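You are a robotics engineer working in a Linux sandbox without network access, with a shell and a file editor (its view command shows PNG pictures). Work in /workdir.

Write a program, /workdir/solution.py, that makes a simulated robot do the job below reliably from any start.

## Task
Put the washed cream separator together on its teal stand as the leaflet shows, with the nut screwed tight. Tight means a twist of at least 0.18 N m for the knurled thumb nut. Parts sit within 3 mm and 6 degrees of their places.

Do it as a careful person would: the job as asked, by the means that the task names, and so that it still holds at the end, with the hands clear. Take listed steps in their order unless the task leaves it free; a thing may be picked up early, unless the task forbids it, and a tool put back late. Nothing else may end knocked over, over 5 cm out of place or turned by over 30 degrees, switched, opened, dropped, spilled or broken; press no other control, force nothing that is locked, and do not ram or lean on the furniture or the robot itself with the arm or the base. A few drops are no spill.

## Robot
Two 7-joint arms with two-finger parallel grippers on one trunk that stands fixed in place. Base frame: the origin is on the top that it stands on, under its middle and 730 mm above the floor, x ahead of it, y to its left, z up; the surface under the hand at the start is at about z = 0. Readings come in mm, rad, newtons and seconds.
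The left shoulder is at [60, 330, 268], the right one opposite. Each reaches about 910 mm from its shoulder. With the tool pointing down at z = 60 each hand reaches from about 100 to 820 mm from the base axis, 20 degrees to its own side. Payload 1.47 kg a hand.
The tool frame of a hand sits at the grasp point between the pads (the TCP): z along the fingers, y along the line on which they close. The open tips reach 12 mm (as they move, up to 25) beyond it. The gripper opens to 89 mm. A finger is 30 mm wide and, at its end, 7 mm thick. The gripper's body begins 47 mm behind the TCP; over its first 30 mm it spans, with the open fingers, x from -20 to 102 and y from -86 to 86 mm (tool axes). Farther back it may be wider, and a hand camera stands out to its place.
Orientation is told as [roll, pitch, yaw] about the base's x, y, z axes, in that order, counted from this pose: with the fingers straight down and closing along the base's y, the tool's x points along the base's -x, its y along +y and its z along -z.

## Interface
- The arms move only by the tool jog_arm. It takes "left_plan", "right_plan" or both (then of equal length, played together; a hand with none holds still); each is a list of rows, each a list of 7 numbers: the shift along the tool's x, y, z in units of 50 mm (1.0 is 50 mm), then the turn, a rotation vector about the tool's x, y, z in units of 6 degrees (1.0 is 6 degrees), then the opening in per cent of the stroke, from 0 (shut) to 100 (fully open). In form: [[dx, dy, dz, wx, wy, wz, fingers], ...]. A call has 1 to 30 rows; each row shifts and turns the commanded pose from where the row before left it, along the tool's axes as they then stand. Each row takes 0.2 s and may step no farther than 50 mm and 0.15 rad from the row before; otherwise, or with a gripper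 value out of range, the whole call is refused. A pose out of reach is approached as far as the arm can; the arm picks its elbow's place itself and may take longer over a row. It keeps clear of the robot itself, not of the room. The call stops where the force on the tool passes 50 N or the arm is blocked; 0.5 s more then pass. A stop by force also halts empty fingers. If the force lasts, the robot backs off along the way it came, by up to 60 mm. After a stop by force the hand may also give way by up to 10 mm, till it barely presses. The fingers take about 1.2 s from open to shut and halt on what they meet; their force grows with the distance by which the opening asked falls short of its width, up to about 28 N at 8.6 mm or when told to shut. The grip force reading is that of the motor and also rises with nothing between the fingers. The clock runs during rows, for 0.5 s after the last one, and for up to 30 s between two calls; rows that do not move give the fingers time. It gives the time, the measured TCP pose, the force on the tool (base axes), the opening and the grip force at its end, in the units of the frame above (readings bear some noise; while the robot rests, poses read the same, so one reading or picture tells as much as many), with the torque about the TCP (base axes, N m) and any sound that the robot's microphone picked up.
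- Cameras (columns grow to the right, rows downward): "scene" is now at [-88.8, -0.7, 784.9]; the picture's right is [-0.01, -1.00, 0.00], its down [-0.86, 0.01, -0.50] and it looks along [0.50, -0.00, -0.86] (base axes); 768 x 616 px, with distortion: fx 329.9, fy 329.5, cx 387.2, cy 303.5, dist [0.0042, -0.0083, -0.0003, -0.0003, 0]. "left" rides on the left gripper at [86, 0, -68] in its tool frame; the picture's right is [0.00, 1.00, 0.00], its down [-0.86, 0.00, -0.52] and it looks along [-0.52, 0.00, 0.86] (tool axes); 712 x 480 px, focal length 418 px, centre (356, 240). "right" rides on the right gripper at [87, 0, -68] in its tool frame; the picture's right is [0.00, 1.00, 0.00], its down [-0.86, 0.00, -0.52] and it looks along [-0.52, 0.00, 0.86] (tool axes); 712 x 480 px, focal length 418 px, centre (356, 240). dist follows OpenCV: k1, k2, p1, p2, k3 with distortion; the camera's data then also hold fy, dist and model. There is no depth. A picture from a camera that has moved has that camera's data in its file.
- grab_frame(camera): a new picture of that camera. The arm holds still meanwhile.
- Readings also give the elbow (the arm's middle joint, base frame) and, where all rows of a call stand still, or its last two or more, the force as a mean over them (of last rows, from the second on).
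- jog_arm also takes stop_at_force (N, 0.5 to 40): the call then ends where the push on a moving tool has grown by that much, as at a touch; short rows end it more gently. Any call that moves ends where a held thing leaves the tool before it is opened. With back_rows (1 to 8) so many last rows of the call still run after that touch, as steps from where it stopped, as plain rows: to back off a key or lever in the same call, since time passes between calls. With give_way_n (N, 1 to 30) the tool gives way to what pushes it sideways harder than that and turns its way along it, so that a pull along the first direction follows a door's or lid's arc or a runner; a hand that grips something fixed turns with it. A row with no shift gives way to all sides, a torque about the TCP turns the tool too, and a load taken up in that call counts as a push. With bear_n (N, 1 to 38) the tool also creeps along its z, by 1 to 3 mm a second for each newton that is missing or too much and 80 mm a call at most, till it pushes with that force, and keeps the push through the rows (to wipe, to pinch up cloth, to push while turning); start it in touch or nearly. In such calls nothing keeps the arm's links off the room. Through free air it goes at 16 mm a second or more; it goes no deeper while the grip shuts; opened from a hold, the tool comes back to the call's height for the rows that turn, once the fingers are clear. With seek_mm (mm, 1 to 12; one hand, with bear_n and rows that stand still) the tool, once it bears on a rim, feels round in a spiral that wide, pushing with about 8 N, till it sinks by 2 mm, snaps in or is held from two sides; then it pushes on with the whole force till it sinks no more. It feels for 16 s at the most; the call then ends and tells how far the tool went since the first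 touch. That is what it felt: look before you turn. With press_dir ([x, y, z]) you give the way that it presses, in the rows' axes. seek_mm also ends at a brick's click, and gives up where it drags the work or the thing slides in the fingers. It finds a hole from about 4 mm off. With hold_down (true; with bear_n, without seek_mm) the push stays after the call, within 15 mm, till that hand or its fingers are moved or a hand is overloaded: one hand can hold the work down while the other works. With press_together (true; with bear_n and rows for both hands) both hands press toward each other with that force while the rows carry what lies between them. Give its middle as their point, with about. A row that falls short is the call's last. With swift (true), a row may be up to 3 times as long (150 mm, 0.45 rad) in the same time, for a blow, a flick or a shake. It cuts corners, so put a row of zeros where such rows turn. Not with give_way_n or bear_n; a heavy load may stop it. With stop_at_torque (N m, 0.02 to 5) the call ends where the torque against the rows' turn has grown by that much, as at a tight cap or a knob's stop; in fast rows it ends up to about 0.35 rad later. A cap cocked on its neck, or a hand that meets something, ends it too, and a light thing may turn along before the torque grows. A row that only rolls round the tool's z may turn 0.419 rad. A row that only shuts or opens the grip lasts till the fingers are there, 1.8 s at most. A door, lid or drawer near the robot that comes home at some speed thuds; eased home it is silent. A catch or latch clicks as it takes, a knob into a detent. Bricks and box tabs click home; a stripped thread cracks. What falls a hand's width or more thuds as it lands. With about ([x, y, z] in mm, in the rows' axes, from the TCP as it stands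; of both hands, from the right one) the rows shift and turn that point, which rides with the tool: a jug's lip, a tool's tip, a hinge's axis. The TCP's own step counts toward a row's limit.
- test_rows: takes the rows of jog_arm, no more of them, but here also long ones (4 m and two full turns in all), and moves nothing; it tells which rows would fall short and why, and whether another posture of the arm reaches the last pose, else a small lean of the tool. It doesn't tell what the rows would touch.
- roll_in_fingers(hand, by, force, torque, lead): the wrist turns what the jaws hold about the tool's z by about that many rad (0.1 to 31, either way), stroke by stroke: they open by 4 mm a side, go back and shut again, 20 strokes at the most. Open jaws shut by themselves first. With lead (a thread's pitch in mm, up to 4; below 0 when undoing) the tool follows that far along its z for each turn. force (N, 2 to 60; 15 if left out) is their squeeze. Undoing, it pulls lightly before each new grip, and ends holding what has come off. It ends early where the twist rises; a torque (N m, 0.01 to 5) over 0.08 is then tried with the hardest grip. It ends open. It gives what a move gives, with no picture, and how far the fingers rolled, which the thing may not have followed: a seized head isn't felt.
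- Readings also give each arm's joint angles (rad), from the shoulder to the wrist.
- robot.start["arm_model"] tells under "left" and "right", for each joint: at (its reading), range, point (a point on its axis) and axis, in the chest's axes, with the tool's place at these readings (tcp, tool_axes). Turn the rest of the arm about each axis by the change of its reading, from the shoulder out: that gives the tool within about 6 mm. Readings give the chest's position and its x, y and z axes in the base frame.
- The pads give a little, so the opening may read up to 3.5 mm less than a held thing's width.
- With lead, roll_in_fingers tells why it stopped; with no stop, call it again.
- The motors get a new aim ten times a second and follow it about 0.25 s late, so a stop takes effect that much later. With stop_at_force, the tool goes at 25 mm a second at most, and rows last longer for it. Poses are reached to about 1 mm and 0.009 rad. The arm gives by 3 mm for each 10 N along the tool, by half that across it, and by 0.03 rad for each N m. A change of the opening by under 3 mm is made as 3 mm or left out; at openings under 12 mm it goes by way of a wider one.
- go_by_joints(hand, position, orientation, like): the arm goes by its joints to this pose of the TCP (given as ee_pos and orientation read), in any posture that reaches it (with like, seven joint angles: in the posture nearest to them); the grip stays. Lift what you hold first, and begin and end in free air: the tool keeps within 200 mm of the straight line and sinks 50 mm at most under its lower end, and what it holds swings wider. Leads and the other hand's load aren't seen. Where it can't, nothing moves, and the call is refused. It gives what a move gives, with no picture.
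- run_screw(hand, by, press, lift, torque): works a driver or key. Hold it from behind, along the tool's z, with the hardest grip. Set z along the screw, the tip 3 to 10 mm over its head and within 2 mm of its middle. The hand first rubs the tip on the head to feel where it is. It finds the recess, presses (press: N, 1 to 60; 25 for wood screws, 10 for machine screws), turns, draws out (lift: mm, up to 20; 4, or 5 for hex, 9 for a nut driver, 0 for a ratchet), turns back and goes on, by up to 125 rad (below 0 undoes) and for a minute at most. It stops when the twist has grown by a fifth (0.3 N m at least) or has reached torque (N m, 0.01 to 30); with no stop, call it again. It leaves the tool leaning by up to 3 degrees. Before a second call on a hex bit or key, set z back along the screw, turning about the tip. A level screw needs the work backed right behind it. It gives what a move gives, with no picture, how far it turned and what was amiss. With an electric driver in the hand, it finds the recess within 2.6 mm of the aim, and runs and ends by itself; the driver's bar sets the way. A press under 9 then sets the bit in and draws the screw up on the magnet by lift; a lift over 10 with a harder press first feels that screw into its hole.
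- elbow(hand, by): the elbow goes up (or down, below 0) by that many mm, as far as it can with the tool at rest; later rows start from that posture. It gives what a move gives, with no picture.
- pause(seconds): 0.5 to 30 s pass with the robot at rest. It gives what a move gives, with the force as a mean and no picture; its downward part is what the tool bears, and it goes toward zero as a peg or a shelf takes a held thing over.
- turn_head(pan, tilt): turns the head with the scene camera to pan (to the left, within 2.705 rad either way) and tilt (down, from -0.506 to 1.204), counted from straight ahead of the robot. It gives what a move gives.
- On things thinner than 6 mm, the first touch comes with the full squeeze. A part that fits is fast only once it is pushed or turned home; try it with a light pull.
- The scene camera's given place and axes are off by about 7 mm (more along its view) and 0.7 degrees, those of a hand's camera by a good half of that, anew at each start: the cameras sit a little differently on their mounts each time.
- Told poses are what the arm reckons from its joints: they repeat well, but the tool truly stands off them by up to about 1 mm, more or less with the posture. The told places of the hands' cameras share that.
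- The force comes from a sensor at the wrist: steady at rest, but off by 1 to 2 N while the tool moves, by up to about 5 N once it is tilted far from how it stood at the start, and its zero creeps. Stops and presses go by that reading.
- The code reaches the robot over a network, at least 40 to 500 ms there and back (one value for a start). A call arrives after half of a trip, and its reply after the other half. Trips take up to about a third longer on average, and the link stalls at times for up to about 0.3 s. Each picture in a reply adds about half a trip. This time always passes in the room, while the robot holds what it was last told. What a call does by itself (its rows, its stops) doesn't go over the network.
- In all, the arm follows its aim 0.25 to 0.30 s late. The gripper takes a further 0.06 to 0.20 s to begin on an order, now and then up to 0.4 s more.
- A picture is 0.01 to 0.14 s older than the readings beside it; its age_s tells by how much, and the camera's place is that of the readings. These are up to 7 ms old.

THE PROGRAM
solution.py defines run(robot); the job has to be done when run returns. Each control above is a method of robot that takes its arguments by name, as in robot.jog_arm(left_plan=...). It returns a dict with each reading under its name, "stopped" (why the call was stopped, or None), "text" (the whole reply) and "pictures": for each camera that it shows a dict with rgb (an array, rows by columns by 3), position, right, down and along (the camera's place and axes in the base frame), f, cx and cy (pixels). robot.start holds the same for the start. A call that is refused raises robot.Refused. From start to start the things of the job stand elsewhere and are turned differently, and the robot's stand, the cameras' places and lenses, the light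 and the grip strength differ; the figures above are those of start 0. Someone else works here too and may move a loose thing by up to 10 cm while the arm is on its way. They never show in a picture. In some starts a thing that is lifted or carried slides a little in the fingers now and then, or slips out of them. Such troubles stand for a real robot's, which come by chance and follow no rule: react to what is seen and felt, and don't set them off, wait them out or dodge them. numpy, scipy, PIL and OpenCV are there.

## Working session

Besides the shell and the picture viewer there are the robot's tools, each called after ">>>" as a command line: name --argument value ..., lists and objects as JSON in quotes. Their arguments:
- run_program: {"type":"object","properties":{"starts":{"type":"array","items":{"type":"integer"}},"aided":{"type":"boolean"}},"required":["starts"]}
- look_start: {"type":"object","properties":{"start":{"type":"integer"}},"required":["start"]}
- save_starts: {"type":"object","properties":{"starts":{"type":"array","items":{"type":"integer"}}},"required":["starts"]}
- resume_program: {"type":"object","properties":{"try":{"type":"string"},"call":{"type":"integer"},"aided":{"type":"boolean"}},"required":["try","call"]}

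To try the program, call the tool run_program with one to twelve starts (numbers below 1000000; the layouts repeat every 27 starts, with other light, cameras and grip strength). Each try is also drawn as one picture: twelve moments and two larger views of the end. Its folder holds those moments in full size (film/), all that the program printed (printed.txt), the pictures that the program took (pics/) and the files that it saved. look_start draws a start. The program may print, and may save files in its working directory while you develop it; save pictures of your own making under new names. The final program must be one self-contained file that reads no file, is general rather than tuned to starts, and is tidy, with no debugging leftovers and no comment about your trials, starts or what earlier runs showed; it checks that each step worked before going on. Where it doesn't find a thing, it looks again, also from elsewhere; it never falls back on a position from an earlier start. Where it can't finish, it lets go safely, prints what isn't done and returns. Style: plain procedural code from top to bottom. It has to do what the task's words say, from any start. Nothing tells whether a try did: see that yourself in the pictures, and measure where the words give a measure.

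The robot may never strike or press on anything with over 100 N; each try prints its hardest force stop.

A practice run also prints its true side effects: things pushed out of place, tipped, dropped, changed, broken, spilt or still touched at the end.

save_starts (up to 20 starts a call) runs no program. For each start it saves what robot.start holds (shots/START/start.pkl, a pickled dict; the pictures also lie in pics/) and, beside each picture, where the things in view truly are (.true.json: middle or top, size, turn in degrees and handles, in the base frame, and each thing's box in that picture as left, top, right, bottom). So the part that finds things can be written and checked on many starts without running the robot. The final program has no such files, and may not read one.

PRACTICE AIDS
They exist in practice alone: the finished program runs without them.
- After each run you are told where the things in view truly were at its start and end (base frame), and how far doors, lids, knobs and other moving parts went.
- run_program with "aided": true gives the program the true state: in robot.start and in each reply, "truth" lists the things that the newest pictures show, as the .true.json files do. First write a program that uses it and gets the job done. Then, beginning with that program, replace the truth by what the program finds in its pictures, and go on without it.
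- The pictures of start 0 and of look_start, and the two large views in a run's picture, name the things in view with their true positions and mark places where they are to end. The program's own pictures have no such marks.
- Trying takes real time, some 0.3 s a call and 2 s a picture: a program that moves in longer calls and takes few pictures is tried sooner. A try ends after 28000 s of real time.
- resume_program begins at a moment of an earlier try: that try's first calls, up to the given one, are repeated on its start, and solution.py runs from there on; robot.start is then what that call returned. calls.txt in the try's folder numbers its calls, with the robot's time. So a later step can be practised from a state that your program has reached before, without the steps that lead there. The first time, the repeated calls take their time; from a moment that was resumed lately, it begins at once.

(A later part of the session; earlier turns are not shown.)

```bash
cd /workdir && cat src/f_steps.py
```

```text
# ---------------------------------------------------------------- taking parts

def holds(hand):
    return state["fingers"][hand] == 0 and abs(opening(hand) - state["width"]) < 4


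def check_hold(hand, name):
    if not holds(hand):
        raise RuntimeError(f"the {name} is not in the fingers")


def check_reached(hand, name, grip):
    if np.linalg.norm(tool_pose(hand)[0] - grip[0]) > 4:
        state["balked"].append(grip)
        raise RuntimeError(f"the fingers met something on the way to the {name}")


def close_on(hand, name, pose, grip, width, wide):
    """Takes the open fingers to a grip and closes them. Gives the part's pose in the tool's frame."""
    state["width"], state["taken at"] = width, None
    set_fingers(hand, wide)
    if abs(wrist_twist(hand, grip) - wrist_twist(hand, state["aim"][hand])) > 40:
        travel(hand, backed(grip, 60), stack_top() + 45)
    glide(hand, backed(grip, 60), step=20)
    tips_open, tips_shut = [placed(grip, hand_points(gap))[:, 2].min() - min(pose[0][2], BOARD)
                            for gap in (wide, width)]
    if tips_shut < 1:
        grip = raised(grip, -tips_shut)
        feel(hand, raised(grip, 4))
        feel(hand, raised(grip, -6), step=1, force=2)
        glide(hand, raised(state["aim"][hand], tips_open - tips_shut - 0.5))
    elif not feel(hand, grip):
        glide(hand, backed(state["aim"][hand], 1.5))
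    check_reached(hand, name, grip)
    set_fingers(hand, 0)
    check_hold(hand, name)
    hold = chained(inverse(tool_pose(hand)), pose)
    hold[0][1] = chained(inverse(grip), pose)[0][1]
    return hold


def take_hold(hand, name, pose):
    return close_on(hand, name, pose, choose_grip(hand, name, pose), PARTS[name]["width"], PARTS[name]["wide"])


def lift(hand, name, way):
    spot, axes = state["taken at"] = state["aim"][hand]
    glide(hand, (spot + way, axes), step=6)
    check_hold(hand, name)


def let_go(hand, name):
    set_fingers(hand, max(opening(hand), PARTS[name]["width"]) + (5 if name == "float" else 9))
    glide(hand, raised(state["aim"][hand], 25), step=8)


def unpeg_seal(hand, pose):
    """Lifts the seal off its peg with a touch of both fingers and lays it on the board. Gives its pose there."""
    crosses = [(pose[0], turn(angle * UP)) for angle in range(0, 90, 2)]
    cross = best_match([look(hand)], [("cross", 0)], crosses, among=[("peg", 0), ("seal", 0)])[1]
    ring = 30 * toward(np.arange(0, 360, 20)) + at_height(pose[0], BOARD)
    yaw = max(bearing(cross[1][:, 0]) + np.arange(45, 360, 90),
              key=lambda way: min(clearance(ring + 65 * toward(way)), 5)
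              - 0.05 * apart(pose[0] + 65 * toward(way), shoulder(hand)))
    axes = pointing_along(hand, pose[0], yaw)
    way = [(at_height(pose[0] + out * toward(yaw), level), axes)
           for out, level in ((0, 35), (0, 47), (32, 50), (65, 48), (65, 35))]
    set_fingers(hand, 68)
    travel(hand, raised(way[0], 60), 130)
    if not feel(hand, way[0]):
        raise RuntimeError("the fingers met something on the way to the seal")
    for width in np.arange(57.7, 55.5, -0.4):
        set_fingers(hand, 63)
        set_fingers(hand, width)
        if state["readings"][hand + "_grasp_force"] > 1:
            break
    glide(hand, *way[1:])
    set_fingers(hand, 68)
    glide(hand, raised(way[-1], 75))
    view = look(hand)
    score, flat = best_match([view], [("seal", 0)], [(at_height(way[-1][0], BOARD), np.eye(3))], grid(1, 25, 25, 0))
    if score < 0.5:
        raise RuntimeError("the seal did not land flat on the board")
    return refined([view], [("seal", 0)], flat, LEVEL)


def lay_seal_flat(hand, pose):
    """Moves a seal that leans on something to a free spot close by; a grip on it there would not last the way."""
    ring = rims([("seal", 0)])
    spot = max(at_height(pose[0], BOARD) + grid(5, 70, 70, 0), key=lambda spot: min(clearance(spot + ring), 12)
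               - 0.03 * apart(spot, pose[0]) - 0.02 * apart(spot, state["stand"][0]))
    level = leaning(bearing(pose[1][:, 2]), -tilt_of(pose)) @ pose[1]
    landing = chained((spot + 3 * UP, level), inverse(take_hold(hand, "seal", pose)))
    glide(hand, raised(state["aim"][hand], 25), raised(landing, 30), step=8)
    feel(hand, landing, force=2)
    let_go(hand, "seal")
    state["seen"].append(("seal", (spot, np.eye(3))))


def walk_disc_over(hand, disc):
    """Swings a held disc about the edge on which it stands, so that it turns over between the pads."""
    (spot, axes), ahead = tool_pose(hand), toward(bearing(disc[1][:, 2]))
    tilts = np.radians(np.linspace(tilt_of(disc), LYING["disc"]["settles"], 7))
    spokes = radius_of([("disc", 0)]) * (np.outer(np.sin(tilts), UP) - np.outer(np.cos(tilts), ahead))
    feel(hand, *[(spot + spoke - spokes[0] - UP, axes) for spoke in spokes], step=2, force=15)


def set_upright(hand, name, pose):
    """Lifts a part that lies on its side, turns it most of the way up and lets it settle on a free spot.

    If a peg keeps the fingers from getting round the part, they roll it away from that peg first.
    """
    grip, width = choose_side_grip(hand, name, pose)
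    try:
        hold = close_on(hand, name, pose, grip, width, width + 8)
    except RuntimeError:
        peg = min((place[0] for _, place in state["pegs"]), key=lambda place: apart(place, grip[0]))
        away = np.sign((grip[0] - peg) @ grip[1][:, 1])
        feel(hand, nudged(state["aim"][hand], (0, 18 * away, 0, 0, 0, 0)), step=2)
        raise
    landing, spot = choose_landing(hand, name, hold)
    lift(hand, name, 45 * UP)
    travel(hand, raised(landing, 50), stack_top() + 70)
    check_hold(hand, name)
    feel(hand, raised(landing, -8), step=2, force=2)
    if name == "disc":
        walk_disc_over(hand, chained(tool_pose(hand), hold))
    set_fingers(hand, width + 14)
    glide(hand, raised(state["aim"][hand], 70), step=8)
    state["seen"].append((name, (spot, np.eye(3))))


def take_up(hand, name, pose):
    """Lifts a waiting part. Gives its pose in the tool's frame."""
    if pose[0][2] > BOARD + 5 and tilt_of(pose) < 1:
        state["pegs"].append(("peg" if name == "seal" else "pin", pose))
        if name == "seal":
            pose = unpeg_seal(hand, pose)
    hold = take_hold(hand, name, pose)
    lift(hand, name, 32 * pose[1][:, 2])
    return hold


def put_back(hand, name):
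    """Frees the hand. A part that is still in it, however badly held, goes back to where it was taken."""
    if state["fingers"][hand] == 0 and opening(hand) > 2 and state["taken at"]:
        travel(hand, raised(state["taken at"], 45), stack_top() + PARTS[name]["high"] + 45)
        feel(hand, state["taken at"])
    let_go(hand, name)


# ---------------------------------------------------------------- putting parts on

def measure_hold(view, hand, name, hold):
    """The pose of the held part in the tool's frame; it may have swung or slid between the pads."""
    tool, body = tool_pose(hand), [(name, 0)]
    pads, gripped = backed(tool, 7 - finger_reach(opening(hand))), chained(tool, hold)
    angles = np.arange(-12, 12, 0.3) if name == "tap" else np.arange(-21, 22, 1.5)
    rolls = (-6, -3, 0, 3, 6) if name == "disc" else (0,)
    swings = [nudged(gripped, (0, 0, 0, roll, angle, 0), pads) for roll, angle in product(rolls, angles)]
    if name == "tap":
        pose = best_match([view], [("tip", 0)], swings, grid(0.5, 0, 1, 0) @ tool[1].T, among=body)[1]
        return chained(inverse(tool), refined([view], body, pose, (0, 0.3, 0, 0.5, 2, 0), pivot=pads))
    slid = best_match([view], body, swings, (grid(0.8, 8, 0, 6.4) + 3.2 * UP) @ tool[1].T)[1]
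    spread, widths = ((1, 1, 0.5, 1, 1, 0), (16, 12, 8)) if name == "tank" else ((0.5, 0.3, 0.2, 0.3, 0.6, 0), ())
    poses = [refined([view], body, guess, spread, widths=(*widths, 6, 4, 3, 2), pivot=pads)
             for guess in (gripped, slid)]
    return chained(inverse(tool), with_bearing(view, name, plainest(view, body, poses, 0.08)[1]))


def tank_socket(view):
    """The seat of the tap in the tank, as the tank stands in this view."""
    tank = best_match([view], state["stack"][-1:], [state["stand"]], grid(1, 6, 6, 0))[1]
    spot, axes = seat_pose("tap", dict(STEPS)["tap"])
    return at_height(refined([view], state["stack"][-1:], tank, LEVEL)[0], spot[2]), axes


def bring_over(hand, name, height, hold):
    """Carries a part to just over its place and lines it up. Gives the tool pose that would seat it."""
    rise = 36 if name == "tap" else stack_top() - BOARD - height + 12
    seated = chained(seat_pose(name, height), inverse(hold))
    travel(hand, raised(seated, rise), stack_top() + 25 + seated[0][2] - BOARD - height)
    check_hold(hand, name)
    view = look(hand)
    hold = measure_hold(view, hand, name, hold)
    view = covered(view, placed(chained(tool_pose(hand), hold), 1.05 * rims([(name, 0)])))
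    update_stand(view, 8, SLACK[hand])
    seated = chained(tank_socket(view) if name == "tap" else seat_pose(name, height), inverse(hold))
    glide(hand, raised(seated, rise - 4))
    return seated


def lower(hand, name, height, seated):
    """Lowers a part till it bears, feeling for the way in if it catches. Tells whether it got down.

    A disc slides down the last bit by itself.
    """
    stop = max(109 - height, 9) if name == "disc" else 2.5
    if not feel(hand, raised(seated, stop), step=3) and tool_pose(hand)[0][2] > seated[0][2] + stop + 3:
        glide(hand, *[state["aim"][hand]] * 3, bear_n=4, seek_mm=3)
        state["aim"][hand] = tool_pose(hand)
        seated = at_height(tool_pose(hand)[0], seated[0][2]), seated[1]
        feel(hand, raised(seated, stop), step=3)
    if tool_pose(hand)[0][2] > seated[0][2] + stop + 6:
        return False
    return name == "disc" or not feel(hand, raised(seated, -6), step=1, force=2)


def find_socket(hand, seated):
    """Dabs the tap about till it enters its socket, since sliding would drag the loose stack along."""
    for shift in (0 * UP, *1.8 * toward(np.arange(0, 360, 60)), *3.3 * toward(np.arange(15, 360, 30))):
        trial = seated[0] + shift, seated[1]
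        glide(hand, raised(trial, 25), step=4)
        if feel(hand, raised(trial, 8), step=2):
            return trial
        glide(hand, raised(trial, 25), step=4)
    raise RuntimeError("the tap did not find its socket")


def put_on(hand, name, height, hold):
    seated = bring_over(hand, name, height, hold)
    down = lower(hand, name, height, find_socket(hand, seated) if name == "tap" else seated) or not holds(hand)
    if down:
        let_go(hand, name)
    return down


def put_seal_on(hand, name, height, hold):
    """Threads the seal over the spindle aslant, so that the held side lands first, beside the step."""
    side = easy_yaw(hand, state["stand"][0]) - 80
    axes = leaning(side, 28) @ pointing_down(side + 90)
    offset = (height + 1) * UP + 27.8 * toward(side) - axes @ (hold[0][0], -2.4, 24)
    travel(hand, raised((state["stand"][0] + offset, axes), 105), stack_top() + 70)
    check_hold(hand, name)
    if not update_stand(look(hand), 8, slack=2):
        return False
    seated = state["stand"][0] + offset, axes
    feel(hand, raised(seated, 10), force=2)
    if feel(hand, raised(seated, -4), step=1.5, force=2) or tool_pose(hand)[0][2] > seated[0][2] + 10:
        return False
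    glide(hand, raised(state["aim"][hand], 1.5))
    set_fingers(hand, 15)
    glide(hand, backed(state["aim"][hand], 30), step=6)
    return True


def hook_disc_on(hand, pose):
    """Lifts a disc that lies flat by spreading the fingertips in its hole, and sheds it over the spindle."""
    grip = choose_hook(hand, placed(pose, 9.8 * UP))
    shed = choose_hook(hand, at_height(state["stand"][0], stack_top() + 2))
    travel(hand, raised(grip, 50), stack_top() + 45)
    set_fingers(hand, 0.5)
    feel(hand, grip, step=2, force=2)
    check_reached(hand, "disc", grip)
    set_fingers(hand, 8)
    glide(hand, raised(grip, 50), step=5)
    travel(hand, raised(shed, 30), shed[0][2] + 30)
    feel(hand, shed, step=3)
    set_fingers(hand, 0.5)


def screw_nut_on(hand, name, height, hold):
    """Starts the nut on its thread in one grip and tries it with a pull, then runs it down and tightens it."""
    yaw = easy_yaw(hand, state["stand"][0]) + 155
    seated = chained(seat_pose(name, height), inverse(hold))
    seated = bring_over(hand, name, height, nudged(hold, (0, 0, 0, 0, 0, bearing(-seated[1][:, 0]) - yaw)))
    if feel(hand, raised(seated, 6), step=1.5):
        return False
    for _ in range(2):
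        command("jog_arm", **{hand + "_plan": [[0, 0, 0, 0, 0, 1.25, 0]] * 21}, bear_n=5)
    state["aim"][hand] = tool_pose(hand)
    if feel(hand, raised(tool_pose(hand), 5), step=1, force=2.5):
        return False
    for _ in range(10):
        reply = command("roll_in_fingers", hand=hand, by=12, force=30, torque=0.25, lead=2)
        state["aim"][hand], state["fingers"][hand] = tool_pose(hand), opening(hand) / 0.889
        if "torque asked" in reply["text"]:
            let_go(hand, name)
            return True
    raise LookupError("the nut did not get tight")


# ---------------------------------------------------------------- checking and correcting

def look_at_seat(hand, name, height):
    """Takes a picture of a part's place on the stand, from a side that shows its spout or handle."""
    seat, top = seat_pose(name, height), stack_top(state["steps"][0])
    twist, easy = wrist_twist(hand, state["aim"][hand]), easy_yaw(hand, seat[0])
    if name in POINTERS:
        twist = min(wrapped(bearing(seat[1][:, 0]) - easy + np.array((-75, 75) if name == "tap" else (150, 210))),
                    key=abs)
    spot, axes = over_stand(hand, top - stack_top() + 45, easy + twist)
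    travel(hand, (spot + 45 * axes[:, 0], axes), top + 45)
    set_fingers(hand, 89)
    return look(hand)


def press_disc(hand, height):
    """Runs the fingertips down beside the spindle, which levels a disc that hangs on it.

    Tells whether they come to rest on a disc at this height, rather than on the one below.
    """
    for twist in (0, 60, -60, 90, -30):
        spot, axes = over_stand(hand, 40, easy_yaw(hand, state["stand"][0]) + twist)
        level = at_height(spot, BOARD + height + 14 + finger_reach(24)), axes
        travel(hand, (spot, axes), spot[2])
        set_fingers(hand, 24)
        feel(hand, raised(level, -6), step=1.5, force=2)
        excess = tool_pose(hand)[0][2] - level[0][2]
        if excess < 4.5:
            return excess > -2
    raise LookupError("a disc is jammed on the spindle")


def inspect(hand, name, height):
    """Checks a part on the stand. Gives its pose, or None if it is not there."""
    if name == "disc":
        return seat_pose(name, height) if press_disc(hand, height) else None
    view = look_at_seat(hand, name, height)
    body, below = [(name, 0)], [(shape, foot - height) for shape, foot in state["stack"]]
    if name == "tap":
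        socket = tank_socket(view)
        leanings = [nudged(socket, (0, 0, 0, *angles)) for angles in product((-1.5, 0, 1.5), range(8), (-9, 0, 9))]
        score, pose = best_match([view], model_of(name), leanings, grid(0.5, 1.5, 1.5, 0), among=below)
        pose = refined([view], model_of(name), pose, (1, 1, 0.5, 2, 3, 3), among=below)
        pose = placed(socket, np.array([1, 0, 17])) - 17 * pose[1][:, 2], pose[1]
    else:
        update_stand(view, 5, SLACK[hand], among=[(name, height)])
        seat = seat_pose(name, height)
        down = best_match([view], body, [seat], grid(1, 6, 6, 0), among=below)[1]
        caught = best_match([view], body, [raised(seat, 12)], grid(1, 5, 5, 10), among=below)[1]
        poses = [refined([view], body, down, LEVEL, among=below),
                 refined([view], body, caught, (1, 1, 1, 3, 3, 0), among=below)]
        score, pose = plainest(view, body, poses, 0.1 if hand == "left" else 0.25, below)
        pose = with_bearing(view, name, pose)
    return pose if score > 0.35 else None


def is_tipped_tap(name, pose):
    return name == "tap" and tilt_of(pose) > 2.7


def sits_right(name, height, pose):
    offset = chained(inverse(seat_pose(name, height)), pose)
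    angle = np.degrees(Rotation.from_matrix(offset[1]).magnitude())
    play = 1.8 if PARTS[name]["hand"] == "left" and name != "tap" else 3.5
    return np.linalg.norm(offset[0]) < play and angle < 4 and not is_tipped_tap(name, pose)


def stand_tap_up(hand, pose):
    """Rights a tap that its handle has tipped in the wide socket.

    The fingertips lever it the other way, which slides its foot toward the handle, and then ease it back.
    """
    way = bearing(pose[1][:, 0])
    axes = pointing_along(hand, pose[0], way)
    clear, levered, upright = [(at_height(placed(pose, 17 * UP) + out * toward(way), pose[0][2] + 103), axes)
                               for out in (64, 40.3, 53)]
    travel(hand, raised(clear, 30), clear[0][2] + 30)
    set_fingers(hand, 2)
    if feel(hand, clear):
        feel(hand, levered, step=1.2, force=2)
        glide(hand, upright, step=0.5)
    glide(hand, clear, raised(clear, 30), step=6)


def true_spout(hand, name, height):
    """Checks that a pan has not turned under the parts above it. If it has, closing fingers sweep its spout back."""
    seat = seat_pose(name, height)
    spot = placed(seat, np.add(BOXES[POINTERS[name][0]][0][0], (20, 0, 27)))
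    tool = spot, pointing_along(hand, spot, bearing(-seat[1][:, 0]))
    for _ in range(4):
        if sits_right(name, height, with_bearing(look_at_seat(hand, name, height), name, seat)):
            return
        set_fingers(hand, 70)
        travel(hand, raised(tool, 75), stack_top(state["steps"][0]) + 45)
        if feel(hand, tool):
            for width in range(46, 21, -4):
                set_fingers(hand, width)
        set_fingers(hand, 70)
    raise LookupError(f"the {name} has turned out of its place")


def reseat(hand, name, height, pose):
    """Grips a part that sits badly, eases it up, straightens it and lowers it again."""
    if name in ("seal", "nut"):
        raise LookupError(f"the {name} does not sit right")
    seated = chained(seat_pose(name, height), inverse(take_hold(hand, name, pose)))
    feel(hand, (at_height(seated[0], max(tool_pose(hand)[0][2], seated[0][2]) + 3), seated[1]), step=1, force=5)
    lower(hand, name, height, seated)
    let_go(hand, name)


# ---------------------------------------------------------------- the job

def install(hand, name, height):
    """Fetches a part and puts it on, looking at the stand anew whenever it does not go on.

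    A missing part may have slipped into its place.
    """
    pose = locate(hand, name)
    if not pose:
        if inspect(hand, name, height):
            return
        raise LookupError(f"the {name} was not found")
    if name in LYING and tilt_of(pose) > 60:
        set_upright(hand, name, pose)
        raise RuntimeError(f"the {name} lay on its side and had to be set up first")
    if name == "seal" and tilt_of(pose) > 3:
        lay_seal_flat(hand, pose)
        raise RuntimeError("the seal leant on something and had to be laid flat first")
    if name == "disc" and pose[0][2] < BOARD + 4:
        hook_disc_on(hand, pose)
        return
    hold = take_up(hand, name, pose)
    put = {"seal": put_seal_on, "nut": screw_nut_on}.get(name, put_on)
    for _ in range(3):
        if put(hand, name, height, hold):
            return
        spot, axes = over_stand(hand, PARTS[name]["high"] + 70)
        travel(hand, (spot + 80 * axes[:, 0], axes), spot[2])
        watch_stand(hand, slack=3)
    raise RuntimeError(f"the {name} did not go on")


def fit_part(hand, name, height):
    """Does one step of the leaflet, and goes on with it till the part is seen to sit right."""
    pose = None
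    for _ in range(7):
        try:
            if not pose:
                install(hand, name, height)
            elif is_tipped_tap(name, pose):
                stand_tap_up(hand, pose)
            else:
                reseat(hand, name, height, pose)
        except RuntimeError as mishap:
            print(f"Trying again: {mishap}.")
            put_back(hand, name)
            if not pose:
                continue
        if name == "float chamber":
            for pan in ("skim pan", "cream pan"):
                true_spout(hand, pan, dict(STEPS)[pan])
        pose = inspect(hand, name, height)
        if pose and sits_right(name, height, pose):
            return
    raise LookupError(f"the {name} could not be made to sit right")


def assemble():
    while state["steps"]:
        name, height = state["steps"][0]
        hand = PARTS[name]["hand"]
        if not state["mount"][hand].any():
            park("left")
            park("right")
            if hand == "right":
                spot_stand()
            calibrate(hand)
            if hand == "left":
                read_switch(hand)
        fit_part(hand, name, height)
        state["stack"].append(state["steps"].pop(0))


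def run(robot):
    state.update(robot=robot, readings=dict(robot.start), arms=robot.start["arm_model"], seen=[], pegs=[],
                 balked=[], stack=list(STAND), steps=list(STEPS), fingers={"left": 100, "right": 100},
                 mount={camera: np.zeros(6) for camera in ("left", "right", "scene")})
    state["aim"] = {hand: tool_pose(hand) for hand in ("left", "right")}
    try:
        assemble()
        print("The separator is together and the nut is tight.")
    except (LookupError, robot.Refused) as trouble:
        names = [name for name, _ in state["steps"]]
        print(f"Stopped: {trouble}. Not done: {', '.join(names)}.")
        put_back(PARTS[names[0]]["hand"], names[0])
    for hand in ("left", "right"):
        park(hand)
```

```bash
cd /workdir && cat src/e_find.py src/d_motion.py
```

```text
# ---------------------------------------------------------------- the stand

def stack_top(*added):
    return BOARD + walls_of([*state["stack"], *added])[:, 1::2].max()


def over_stand(hand, rise, yaw=None):
    """A tool pose so far over the top of what is on the stand."""
    spot = at_height(state["stand"][0], stack_top() + rise)
    return spot, pointing_down(easy_yaw(hand, spot) if yaw is None else yaw)


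def spot_stand():
    """Finds the stand roughly with the scene camera, turning the head if need be."""
    for pan in (0.0, 0.4, -0.4):
        command("turn_head", pan=pan, tilt=1.0)
        found = sightings([look("scene")], state["stack"], [(BOARD * UP, np.eye(3))], (450, 0), 480, step=4)
        if found and found[0][0] > 0.3:
            state["stand"] = found[0][1]
            return
    raise LookupError("the stand was not found")


def calibrate(hand):
    """Looks at the stand from all round, to learn where it is and how the camera sits on the hand."""
    views, places = [], []
    for twist, rise in ((0, 150), (-135, 60), (-45, 90), (45, 60), (135, 90), (90, 170), (-90, 170)):
        yaw = easy_yaw(hand, state["stand"][0]) + twist
        travel(hand, over_stand(hand, rise, yaw), stack_top() + 55)
        view = watch_stand(hand)
        if places and apart(state["stand"][0], places[-1]) > 25:
            return calibrate(hand)
        views.append(view)
        places.append(state["stand"][0])
    rows, sides = [], []
    for view, place in zip(views, places):
        eye, axes = camera_pose(view)
        ray = unit(place + 90 * UP - eye)
        across = np.eye(3) - np.outer(ray, ray)
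        rows.append(np.c_[across[:, :2], -across @ axes[:, :2]])
        sides.append(across[:, :2] @ place[:2])
    solved = np.linalg.lstsq(np.vstack(rows), np.concatenate(sides), rcond=None)[0]
    state["mount"][hand][:2] += solved[2:]
    state["stand"] = refined(views, state["stack"], (at_height(solved, BOARD), state["stand"][1]),
                             (3, 3, 0, 0, 0, 0), (3, 3, 3, 0.4, 0.4, 0.4), widths=(8, 6, 4, 3, 2, 2))


def update_stand(view, reach, slack, among=()):
    """Tells whether a view shows the stand within reach of its known place, and notes a change beyond the slack."""
    shifts = grid(1 if reach < 20 else 2, reach, reach, 0)
    score, pose = best_match([view], state["stack"], [state["stand"]], shifts, among)
    pose = refined([view], state["stack"], pose, LEVEL, among=among)
    seen = max(score, likeness(view, state["stack"], pose, among=among)[0]) > 0.3
    if seen and apart(pose[0], state["stand"][0]) > slack:
        state["stand"] = pose
    return seen


def watch_stand(hand, slack=0):
    """Takes a picture that shows the stand, looking for it anew if it is no longer there."""
    for _ in range(3):
        view = look(hand)
        if update_stand(view, 44, slack):
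            return view
        park(hand)
        spot_stand()
        travel(hand, over_stand(hand, 130), stack_top() + 130)
    raise LookupError("the stand was lost from sight")


def read_switch(hand):
    """Learns how the stand is turned, from its switch."""
    poses = [(state["stand"][0], turn(angle * UP)) for angle in range(0, 360, 2)]
    for twist in (90, 0, 160, -90, -160):
        spot, axes = over_stand(hand, 60, easy_yaw(hand, state["stand"][0]) + twist)
        travel(hand, (spot + 90 * axes[:, 0], axes), stack_top() + 55)
        view = look(hand)
        facing = [pose for pose in poses if placed(inverse(pose), camera_pose(view)[0])[1] < -110]
        score, pose = best_match([view], SWITCH, facing)
        if score > 0.3:
            state["stand"] = refined([view], SWITCH, pose, (0, 0, 0, 0, 0, 3))
            return
    raise LookupError("the stand's switch was not found")


# ---------------------------------------------------------------- finding parts

def model_of(name):
    return [(name, 0)] + ([(POINTERS[name][0], 0)] if name in POINTERS else [])


def waiting_model(name):
    return model_of(name) + [("holder", 0)] * (name == "tap")


def with_bearing(view, name, pose):
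    """The pose of a part, turned about its axis till its spout or handle is where the view shows it."""
    if name in POINTERS:
        body, pointer = model_of(name)
        for angles in (np.arange(-180, 180, 3), np.arange(-6, 6.1, 0.5)):
            poses = [(pose[0], pose[1] @ turn(angle * UP)) for angle in angles]
            score, turned = best_match([view], [pointer], poses, among=[body])
            pose = turned if score > 0.15 else pose
    return pose


def fitted(view, name, pose):
    """The likeness and the pose of a waiting part near a sighting."""
    model = waiting_model(name)
    if name == "tap":
        leanings = [(pose[0], turn(angle * UP) @ turn((0, 3.5, 0))) for angle in range(0, 360, 8)]
        pose = best_match([view], model, leanings, grid(1.3, 4, 4, 0))[1]
        pose = refined([view], model[:2], pose, (1, 1, 0, 0.5, 0.5, 4), among=model[2:])
    else:
        pose = with_bearing(view, name, refined([view], model[:1], pose, LEVEL, widths=(3, 2, 2)))
    return likeness(view, model, pose)[0], pose


def identify(views, middle, reach, step):
    """The parts that wait around a middle, as (name, pose). Where several would fit, the most alike is taken."""
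    waiting, found, parts = [name for name, _ in state["steps"]], [], []
    for name in set(waiting):
        body = [piece for piece in waiting_model(name) if piece[0] in PROFILES]
        for rest in {PARTS[name]["rest"], BOARD, TABLE}:
            places = sightings(views, body, [(rest * UP, np.eye(3))], middle, reach, step)
            for _, pose in places[:waiting.count(name) + 3]:
                fits = sorted((fitted(view, name, pose) for view in showing(views, body, pose)), key=by_score)
                if fits and fits[0][0] > 0.47 and apart(pose[0], state["stand"][0]) > 60 + radius_of(body):
                    score = np.mean([score for score, _ in fits[:2]]) - 0.07 * (rest == TABLE)
                    found.append((score, name, fits[0][1]))
    for score, name, pose in sorted(found, key=by_score):
        alone = all(apart(pose[0], place[0]) > radius_of(model_of(name)) + radius_of(model_of(other)) - 8
                    for other, place in parts)
        if score > 0.33 and alone and name in waiting:
            waiting.remove(name)
            parts.append((name, pose))
    return parts


def lookout(hand, direction):
    """Takes a picture straight down on the board beside the stand."""
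    target = state["stand"][0] + 290 * toward(direction)
    outward = bearing(target - shoulder(hand))
    spot = shoulder(hand) + np.clip(apart(target, shoulder(hand)), 280, 660) * toward(outward)
    travel(hand, (at_height(spot, 340), leaning(outward, -24) @ pointing_down(outward + 180)), stack_top() + 55)
    set_fingers(hand, 89)
    return look(hand)


def close_look(hand, name, guess):
    """Measures a part from just over it. Gives None if it is not there."""
    spot, axes = backed(choose_grip(hand, name, guess), 75)
    if hand == "left":
        spot = at_height(guess[0], spot[2] + 25) + 35 * axes[:, 0]
    travel(hand, (spot, axes), stack_top() + 45)
    set_fingers(hand, 89)
    return dict(identify([look(hand)], guess[0], 0, 1.2)).get(name)


def tipped_stances(body, tilts):
    """The poses in which a body touches the board at the origin, tipped by these angles toward all sides."""
    stances = []
    for tilt in tilts:
        for way in np.linspace(0, 360, int(1.3 * radius_of(body) * np.sin(np.radians(tilt))) + 1, endpoint=False):
            points = rims(body) @ leaning(way, tilt).T
            stances.append((BOARD * UP - at_height(points.mean(0), points[:, 2].min()), leaning(way, tilt)))
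    return stances


def fitted_freely(views, body, pose):
    """The likeness and the pose of a tipped body near a sighting. It takes two views to tell."""
    views = showing(views, body, pose)
    if len(views) < 2:
        return 0, pose
    middle = placed(pose, rims(body).mean(0)), pose[1]
    poses = [nudged(pose, (0, 0, 0, *angles), middle) for angles in grid(4, 8, 8, 0)]
    pose = refined(views, body, best_match(views, body, poses, grid(1.5, 4.5, 4.5, 3))[1], (2, 2, 2, 4, 4, 0))
    return np.mean([likeness(view, body, pose) for view in views]), pose


def best_tipped(views, name, middle, reach, step, others=()):
    """The likeness and the pose of a part that stands askew or lies on its side, around a middle and among others."""
    body = [(name, 0)]
    stances = tipped_stances(body, [8, 17, 27, *LYING.get(name, {}).get("tilts", [])])
    fits = [fitted_freely(views, body, pose) for view in views
            for _, pose in sightings([view], body, stances, middle, reach, step)[:6]
            if all(apart(pose[0], place[0]) > 18 for _, place in others)]
    return min([(0, None), *fits], key=by_score)


def measure_tipped(hand, name, guess):
    """Measures a part from three sides, however it is tipped. Gives None if it is not there."""
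    middle, views = placed(guess, rims([(name, 0)]).mean(0)), []
    for twist in (-70, 70, 0):
        axes = stretched(hand, middle, pointing_down(easy_yaw(hand, middle) + twist))
        travel(hand, backed((middle + 25 * axes[:, 0], axes), 125), stack_top() + 45)
        views.append(look(hand))
    score, pose = min(fitted_freely(views, [(name, 0)], guess), best_tipped(views, name, middle, 0, 1.5), key=by_score)
    return with_bearing(views[-1], name, pose) if score > 0.35 else None


def measure(hand, name, guess):
    """The pose of a part near a guess, or None. One that has left its rest may be tipped, though it seems level."""
    pose = close_look(hand, name, guess)
    if pose and (pose[0][2] < PARTS[name]["rest"] - 5 or name == "seal" and state["pegs"]):
        tipped = measure_tipped(hand, name, pose)
        if not tipped or tilt_of(tipped) > 3 or abs(tipped[0][2] - pose[0][2]) > 2:
            return tipped
    return pose


def locate(hand, name):
    """The pose of the next such part, with the hand over it. Gives None if it is nowhere to be seen."""
    views, others = [], []
    for directions in ((), *LOOKOUTS[hand]):
        if directions:
            views += [lookout(hand, way) for way in directions]
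            state["seen"] = identify(views[-len(directions):], state["stand"][0], 600, 2.5)
        while name in (names := [other for other, _ in state["seen"]]):
            pose = measure(hand, name, state["seen"].pop(names.index(name))[1])
            if pose:
                return pose
        others += state["seen"]
    score, pose = (0, None) if name == "tap" else best_tipped(views[-8:], name, state["stand"][0], 525, 3.5, others)
    return measure_tipped(hand, name, pose) if score > 0.3 else None


# ---------------------------------------------------------------- choosing a grip

def posts(model, pose):
    """Upright cylinders that enclose a model, each as the middle of its top and its radius."""
    found = []
    for shape, foot in model:
        if shape in PROFILES:
            radius, height = np.max(PROFILES[shape], 0)
            found.append((placed(pose, (foot + height) * UP), radius))
        for middle, halves, _ in BOXES.get(shape, []):
            found += [(placed(pose, middle + np.array([share * halves[0], 0, foot + halves[2] + 3])), halves[1] + 4)
                      for share in (-0.8, 0, 0.8)]
    return found


def clearance(points):
    """The least gap between these points and the stand, the waiting parts or the pegs."""
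    around = posts(state["stack"], state["stand"])
    around += [post for name, pose in state["seen"] + state["pegs"] for post in posts(model_of(name), pose)]
    return min(np.maximum(apart(points.T, top) - radius, points[:, 2] - top[2]).min() for top, radius in around)


def hand_points(width):
    """Points on the fingers, the palm and the wrist, in the tool's frame."""
    tip, pad = finger_reach(width), width / 2
    return np.array([*product((-15, 0, 15), (-pad - 12, -pad, pad, pad + 12), (tip, tip - 20)),
                     *product((-15, 15), (-pad - 36, pad + 36), (tip - 40,)),
                     *product(np.linspace(-20, 102, 9), np.linspace(-86, 86, 12), (-47,)),
                     *product((-45, 0, 45), (-45, 0, 45), range(-250, -90, 30))])


def grip_pose(hand, name, pose, side, flipped):
    """The tool pose that grips a part with the fingers closing along a bearing, in the part's own axes."""
    part = PARTS[name]
    contact = placed(pose, part["out"] * toward(0 if name == "tap" else side) + part["high"] * UP)
    axes = pose[1] @ leaning(side, 3 * (name == "tank")) @ pointing_down(side + (-90 if flipped else 90))
    if not part["out"]:
        slant = np.clip(np.degrees(np.arctan2(-axes[2, 0], -axes[2, 2])), -25, 25)
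        axes = axes @ turn((0, stretch(hand, contact) + slant, 0))
    return backed((contact, axes), finger_reach(part["width"]) - 7)


def seat_pose(name, height):
    stand = state["stand"]
    return stand[0] + height * UP, stand[1] @ turn(POINTERS[name][1] * UP) if name in POINTERS else np.eye(3)


def times_balked(tool):
    """How often a grip like this one could not be reached."""
    return sum((tool[1][:, 1] @ axes[:, 1]) ** 4 for spot, axes in state["balked"] if apart(spot, tool[0]) < 10)


def choose_grip(hand, name, pose):
    """The grip that is clear of the neighbours, not balked before, and easy for the arm here and on the stand."""
    def merit(tool):
        on_stand = chained(seat_pose(name, 0), chained(inverse(pose), tool))
        twist, later = abs(wrist_twist(hand, tool)), abs(wrist_twist(hand, on_stand))
        reach = apart(tool[0], shoulder(hand))
        room = min(clearance(placed(tool, hand_points(PARTS[name]["wide"]))), 12)
        strain = max(twist, later, 155) - 155 + max(225 - reach, 0) + twist * (0.3 if reach > 680 else 0.01)
        return room - strain - 0.005 * later - 20 * abs(tool[1][2, 1]) - 12 * times_balked(tool)

    sides = (90,) if name == "tap" else range(90, 271, 15) if name in POINTERS else range(0, 360, 10)
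    flips = (False,) if name == "seal" or not PARTS[name]["out"] else (False, True)
    return max((grip_pose(hand, name, pose, side, flipped) for side in sides for flipped in flips), key=merit)


def overreach(hand, tool):
    """By how much the wrist would be too far from the shoulder."""
    return max(apart(backed(tool, 250)[0], shoulder(hand)) - 705, 0)


def choose_hook(hand, point):
    """The tool pose that puts a corner of the shut fingertips at a point, with the hand leaning to a free side."""
    def merit(tool):
        room = min(clearance(placed(tool, hand_points(0))), 8)
        return room - overreach(hand, tool) - 0.03 * abs(wrist_twist(hand, tool)) - 12 * times_balked(tool)

    slants = [leaning(way, 45) @ pointing_down(way) for way in range(0, 360, 10)]
    return max(((point - axes @ (-15, 0, finger_reach(0)), axes) for axes in slants), key=merit)


def choose_side_grip(hand, name, pose):
    """The grip across a lying part, and its width: clear of the pegs, deep, and leaning toward the part's top."""
    axis, grips = pose[1][:, 2], []
    for (rank, (high, width)), lean, roll, deep in product(enumerate(LYING[name]["grips"]), range(-30, 31, 10),
                                                           range(-30, 31, 15), (3, 7, 11, 16)):
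        along = turn(roll * axis) @ leaning(bearing(axis), lean) @ -UP
        across = unit(np.cross(along, axis))
        tool = placed(pose, high * UP), np.c_[np.cross(across, along), across, along]
        tool = nudged(tool, (0, 0, deep - finger_reach(width), 0, 0, 180 * (abs(wrist_twist(hand, tool)) > 160)))
        points = placed(tool, hand_points(width + 8))
        room = min(clearance(points), points[:, 2].min() - BOARD, 2)
        merit = room + np.sqrt(deep) + 0.1 * lean - 0.05 * abs(roll) - 2 * rank - overreach(hand, tool)
        grips.append((merit, tool, width))
    return min(grips, key=by_score)[1:]


def choose_landing(hand, name, hold):
    """The tool pose that sets a part, held from the side, on a free spot well inside the board, and that spot.

    The part is tipped so as to settle on its foot. If the hand can't lean that far, it is laid down for a new grip.
    """
    body, axis, landings = placed(hold, rims([(name, 0)])), hold[1][:, 2], []
    tilt = np.degrees(np.arctan2(axis[0], -axis[2]))
    left = LYING[name]["settles"] if abs(tilt) < LYING[name]["settles"] + 63 else LYING[name]["tilts"][0]
    lean = 57 if name == "disc" else np.sign(tilt) * min(abs(tilt) - left, 57)
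    bulk = np.vstack([body, hand_points(opening(hand) + 14)])
    patch = np.vstack([radius * toward(np.arange(0, 360, 20)) for radius in (10, 25, 40)])
    places = np.array([at_height(pose[0], BOARD) for _, pose in state["seen"] + state["pegs"]])
    for pair, way in product(combinations(places, 2), range(0, 360, 20)):
        spot, axes = np.mean(pair, 0), leaning(way, -lean) @ pointing_down(way + 180)
        ahead, lowest = toward(bearing(axes @ axis)), min(body @ axes.T, key=lambda point: point[2])
        tool = spot + radius_of([(name, 0)]) * ahead - lowest, axes
        room = clearance(np.vstack([placed(tool, bulk), spot + patch]))
        stray = max(apart(places.T, backed(tool, 250)[0]).min() - 70, 0)
        strain = overreach(hand, tool) + max(abs(wrist_twist(hand, tool)) - 100, 0)
        merit = min(room, 8) - stray - strain - 0.03 * apart(spot + 80 * ahead, np.median(places, 0))
        landings.append((merit, tool, spot))
    return min(landings, key=by_score)[1:]


# ---------------------------------------------------------------- moving

def command(name, **arguments):
    reply = getattr(state["robot"], name)(**arguments)
    state["readings"].update(reply)
    return reply


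def tool_pose(hand):
    axes = Rotation.from_euler("xyz", state["readings"][hand + "_orientation"]).as_matrix() @ FINGERS_DOWN
    return np.array(state["readings"][hand + "_ee_pos"], float), axes


def opening(hand):
    return state["readings"][hand + "_gripper_width"]


def shoulder(hand):
    return np.add(state["arms"][hand]["point"][0], state["readings"]["chest position"])


def easy_yaw(hand, point):
    """The yaw with which the wrist is in the middle of its range over a point."""
    return 180 + bearing(point - shoulder(hand))


def stretch(hand, point):
    """How far the tool has to lean toward the shoulder to reach a point."""
    return np.clip((apart(point, shoulder(hand)) - 660) / 4.4, 0, 36)


def stretched(hand, point, axes):
    return leaning(easy_yaw(hand, point), stretch(hand, point)) @ axes


def pointing_along(hand, point, yaw):
    """Tool axes with this yaw over a point, or with the opposite one if the wrist would be near its stop."""
    return pointing_down(yaw if abs(wrapped(yaw - easy_yaw(hand, point))) < 130 else yaw + 180)


def wrist_twist(hand, pose):
    return wrapped(bearing(-pose[1][:, 0]) - easy_yaw(hand, pose[0]))


def posture(hand, pose):
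    """The joint angles that reach a pose with the elbow up, over the line from the shoulder to the wrist."""
    arm = state["arms"][hand]
    usual = np.array([np.radians(bearing(pose[0] - shoulder(hand))) * arm["axis"][0][2], 0, 0, 1.8, 0, 1.2, 0])

    def misses(joints):
        link = np.array(state["readings"]["chest position"], float), np.eye(3)
        for angle, axis, point in zip(np.degrees(joints - arm["at"]), np.array(arm["axis"]), arm["point"]):
            link = chained(link, (point - turn(angle * axis) @ point, turn(angle * axis)))
        shift, axes = chained(inverse(pose), chained(link, (np.array(arm["tcp"]), np.transpose(arm["tool_axes"]))))
        return np.r_[shift, 200 * Rotation.from_matrix(axes).as_rotvec(), 0.01 * (joints - usual), joints[2]]

    low, high = np.transpose(arm["range"])
    return least_squares(misses, usual, bounds=(low + 0.05, high - 0.05), max_nfev=60).x.tolist()


def glide(hand, *poses, step=45, **options):
    """Moves the tool through the poses in straight lines. Tells whether it got there."""
    rows, start = [], state["aim"][hand]
    for before, after in zip((start, *poses), poses):
        shift, axes = chained(inverse(before), after)
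        twist = Rotation.from_matrix(axes).as_rotvec(degrees=True)
        count = int(max(np.linalg.norm(shift) / step, np.linalg.norm(twist) / 8)) + 1
        rows += [np.r_[shift @ turn(twist * k / count) / count / 50, twist / count / 6,
                       state["fingers"][hand]].tolist() for k in range(count)]
    state["aim"][hand] = poses[-1]
    for first in range(0, len(rows), 30):
        reply = command("jog_arm", **{hand + "_plan": rows[first:first + 30]}, **options)
        if "row's line" in (reply["stopped"] or ""):
            line = unit(poses[-1][0] - start[0])
            state["aim"][hand] = start[0] + line * ((tool_pose(hand)[0] - start[0]) @ line), poses[-1][1]
            return False
        if reply["stopped"] or "out of reach" in reply["text"]:
            state["aim"][hand] = tool_pose(hand)
            return not reply["stopped"] and np.linalg.norm(tool_pose(hand)[0] - poses[-1][0]) < 2
    return True


def feel(hand, *poses, step=4, force=3):
    """Moves the tool gently till it touches something. Tells whether it got through the poses."""
    return glide(hand, *poses, step=step, stop_at_force=force)


def set_fingers(hand, width):
    state["fingers"][hand] = min(width / 0.889, 100)
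    if abs(opening(hand) - width) > 1:
        glide(hand, state["aim"][hand])


def raised(pose, by):
    return pose[0] + by * UP, pose[1]


def backed(pose, by):
    return pose[0] - by * pose[1][:, 2], pose[1]


def travel(hand, pose, height):
    """Takes the tool up to a height, across, and down to the pose."""
    if state["aim"][hand][0][2] < height - 1:
        glide(hand, raised(state["aim"][hand], height - state["aim"][hand][0][2]))
    here, above = state["aim"][hand], raised(pose, max(height - pose[0][2], 0))
    try:
        reply = command("go_by_joints", hand=hand, position=above[0].tolist(), like=posture(hand, above),
                        orientation=Rotation.from_matrix(above[1] @ FINGERS_DOWN).as_euler("xyz").tolist())
        state["aim"][hand] = tool_pose(hand) if reply["stopped"] else above
    except state["robot"].Refused:
        middle = (here[0] + above[0]) / 2
        yaw = easy_yaw(hand, middle) + (wrist_twist(hand, here) + wrist_twist(hand, above)) / 2
        glide(hand, (middle, stretched(hand, middle, pointing_down(yaw))), above, step=30)
    if np.linalg.norm(state["aim"][hand][0] - pose[0]) > 0.1:
        glide(hand, above, pose)


def park(hand):
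    spot = at_height(shoulder(hand), 380) + (380, 0, 0)
    travel(hand, (spot, pointing_down(180)), 380)
```

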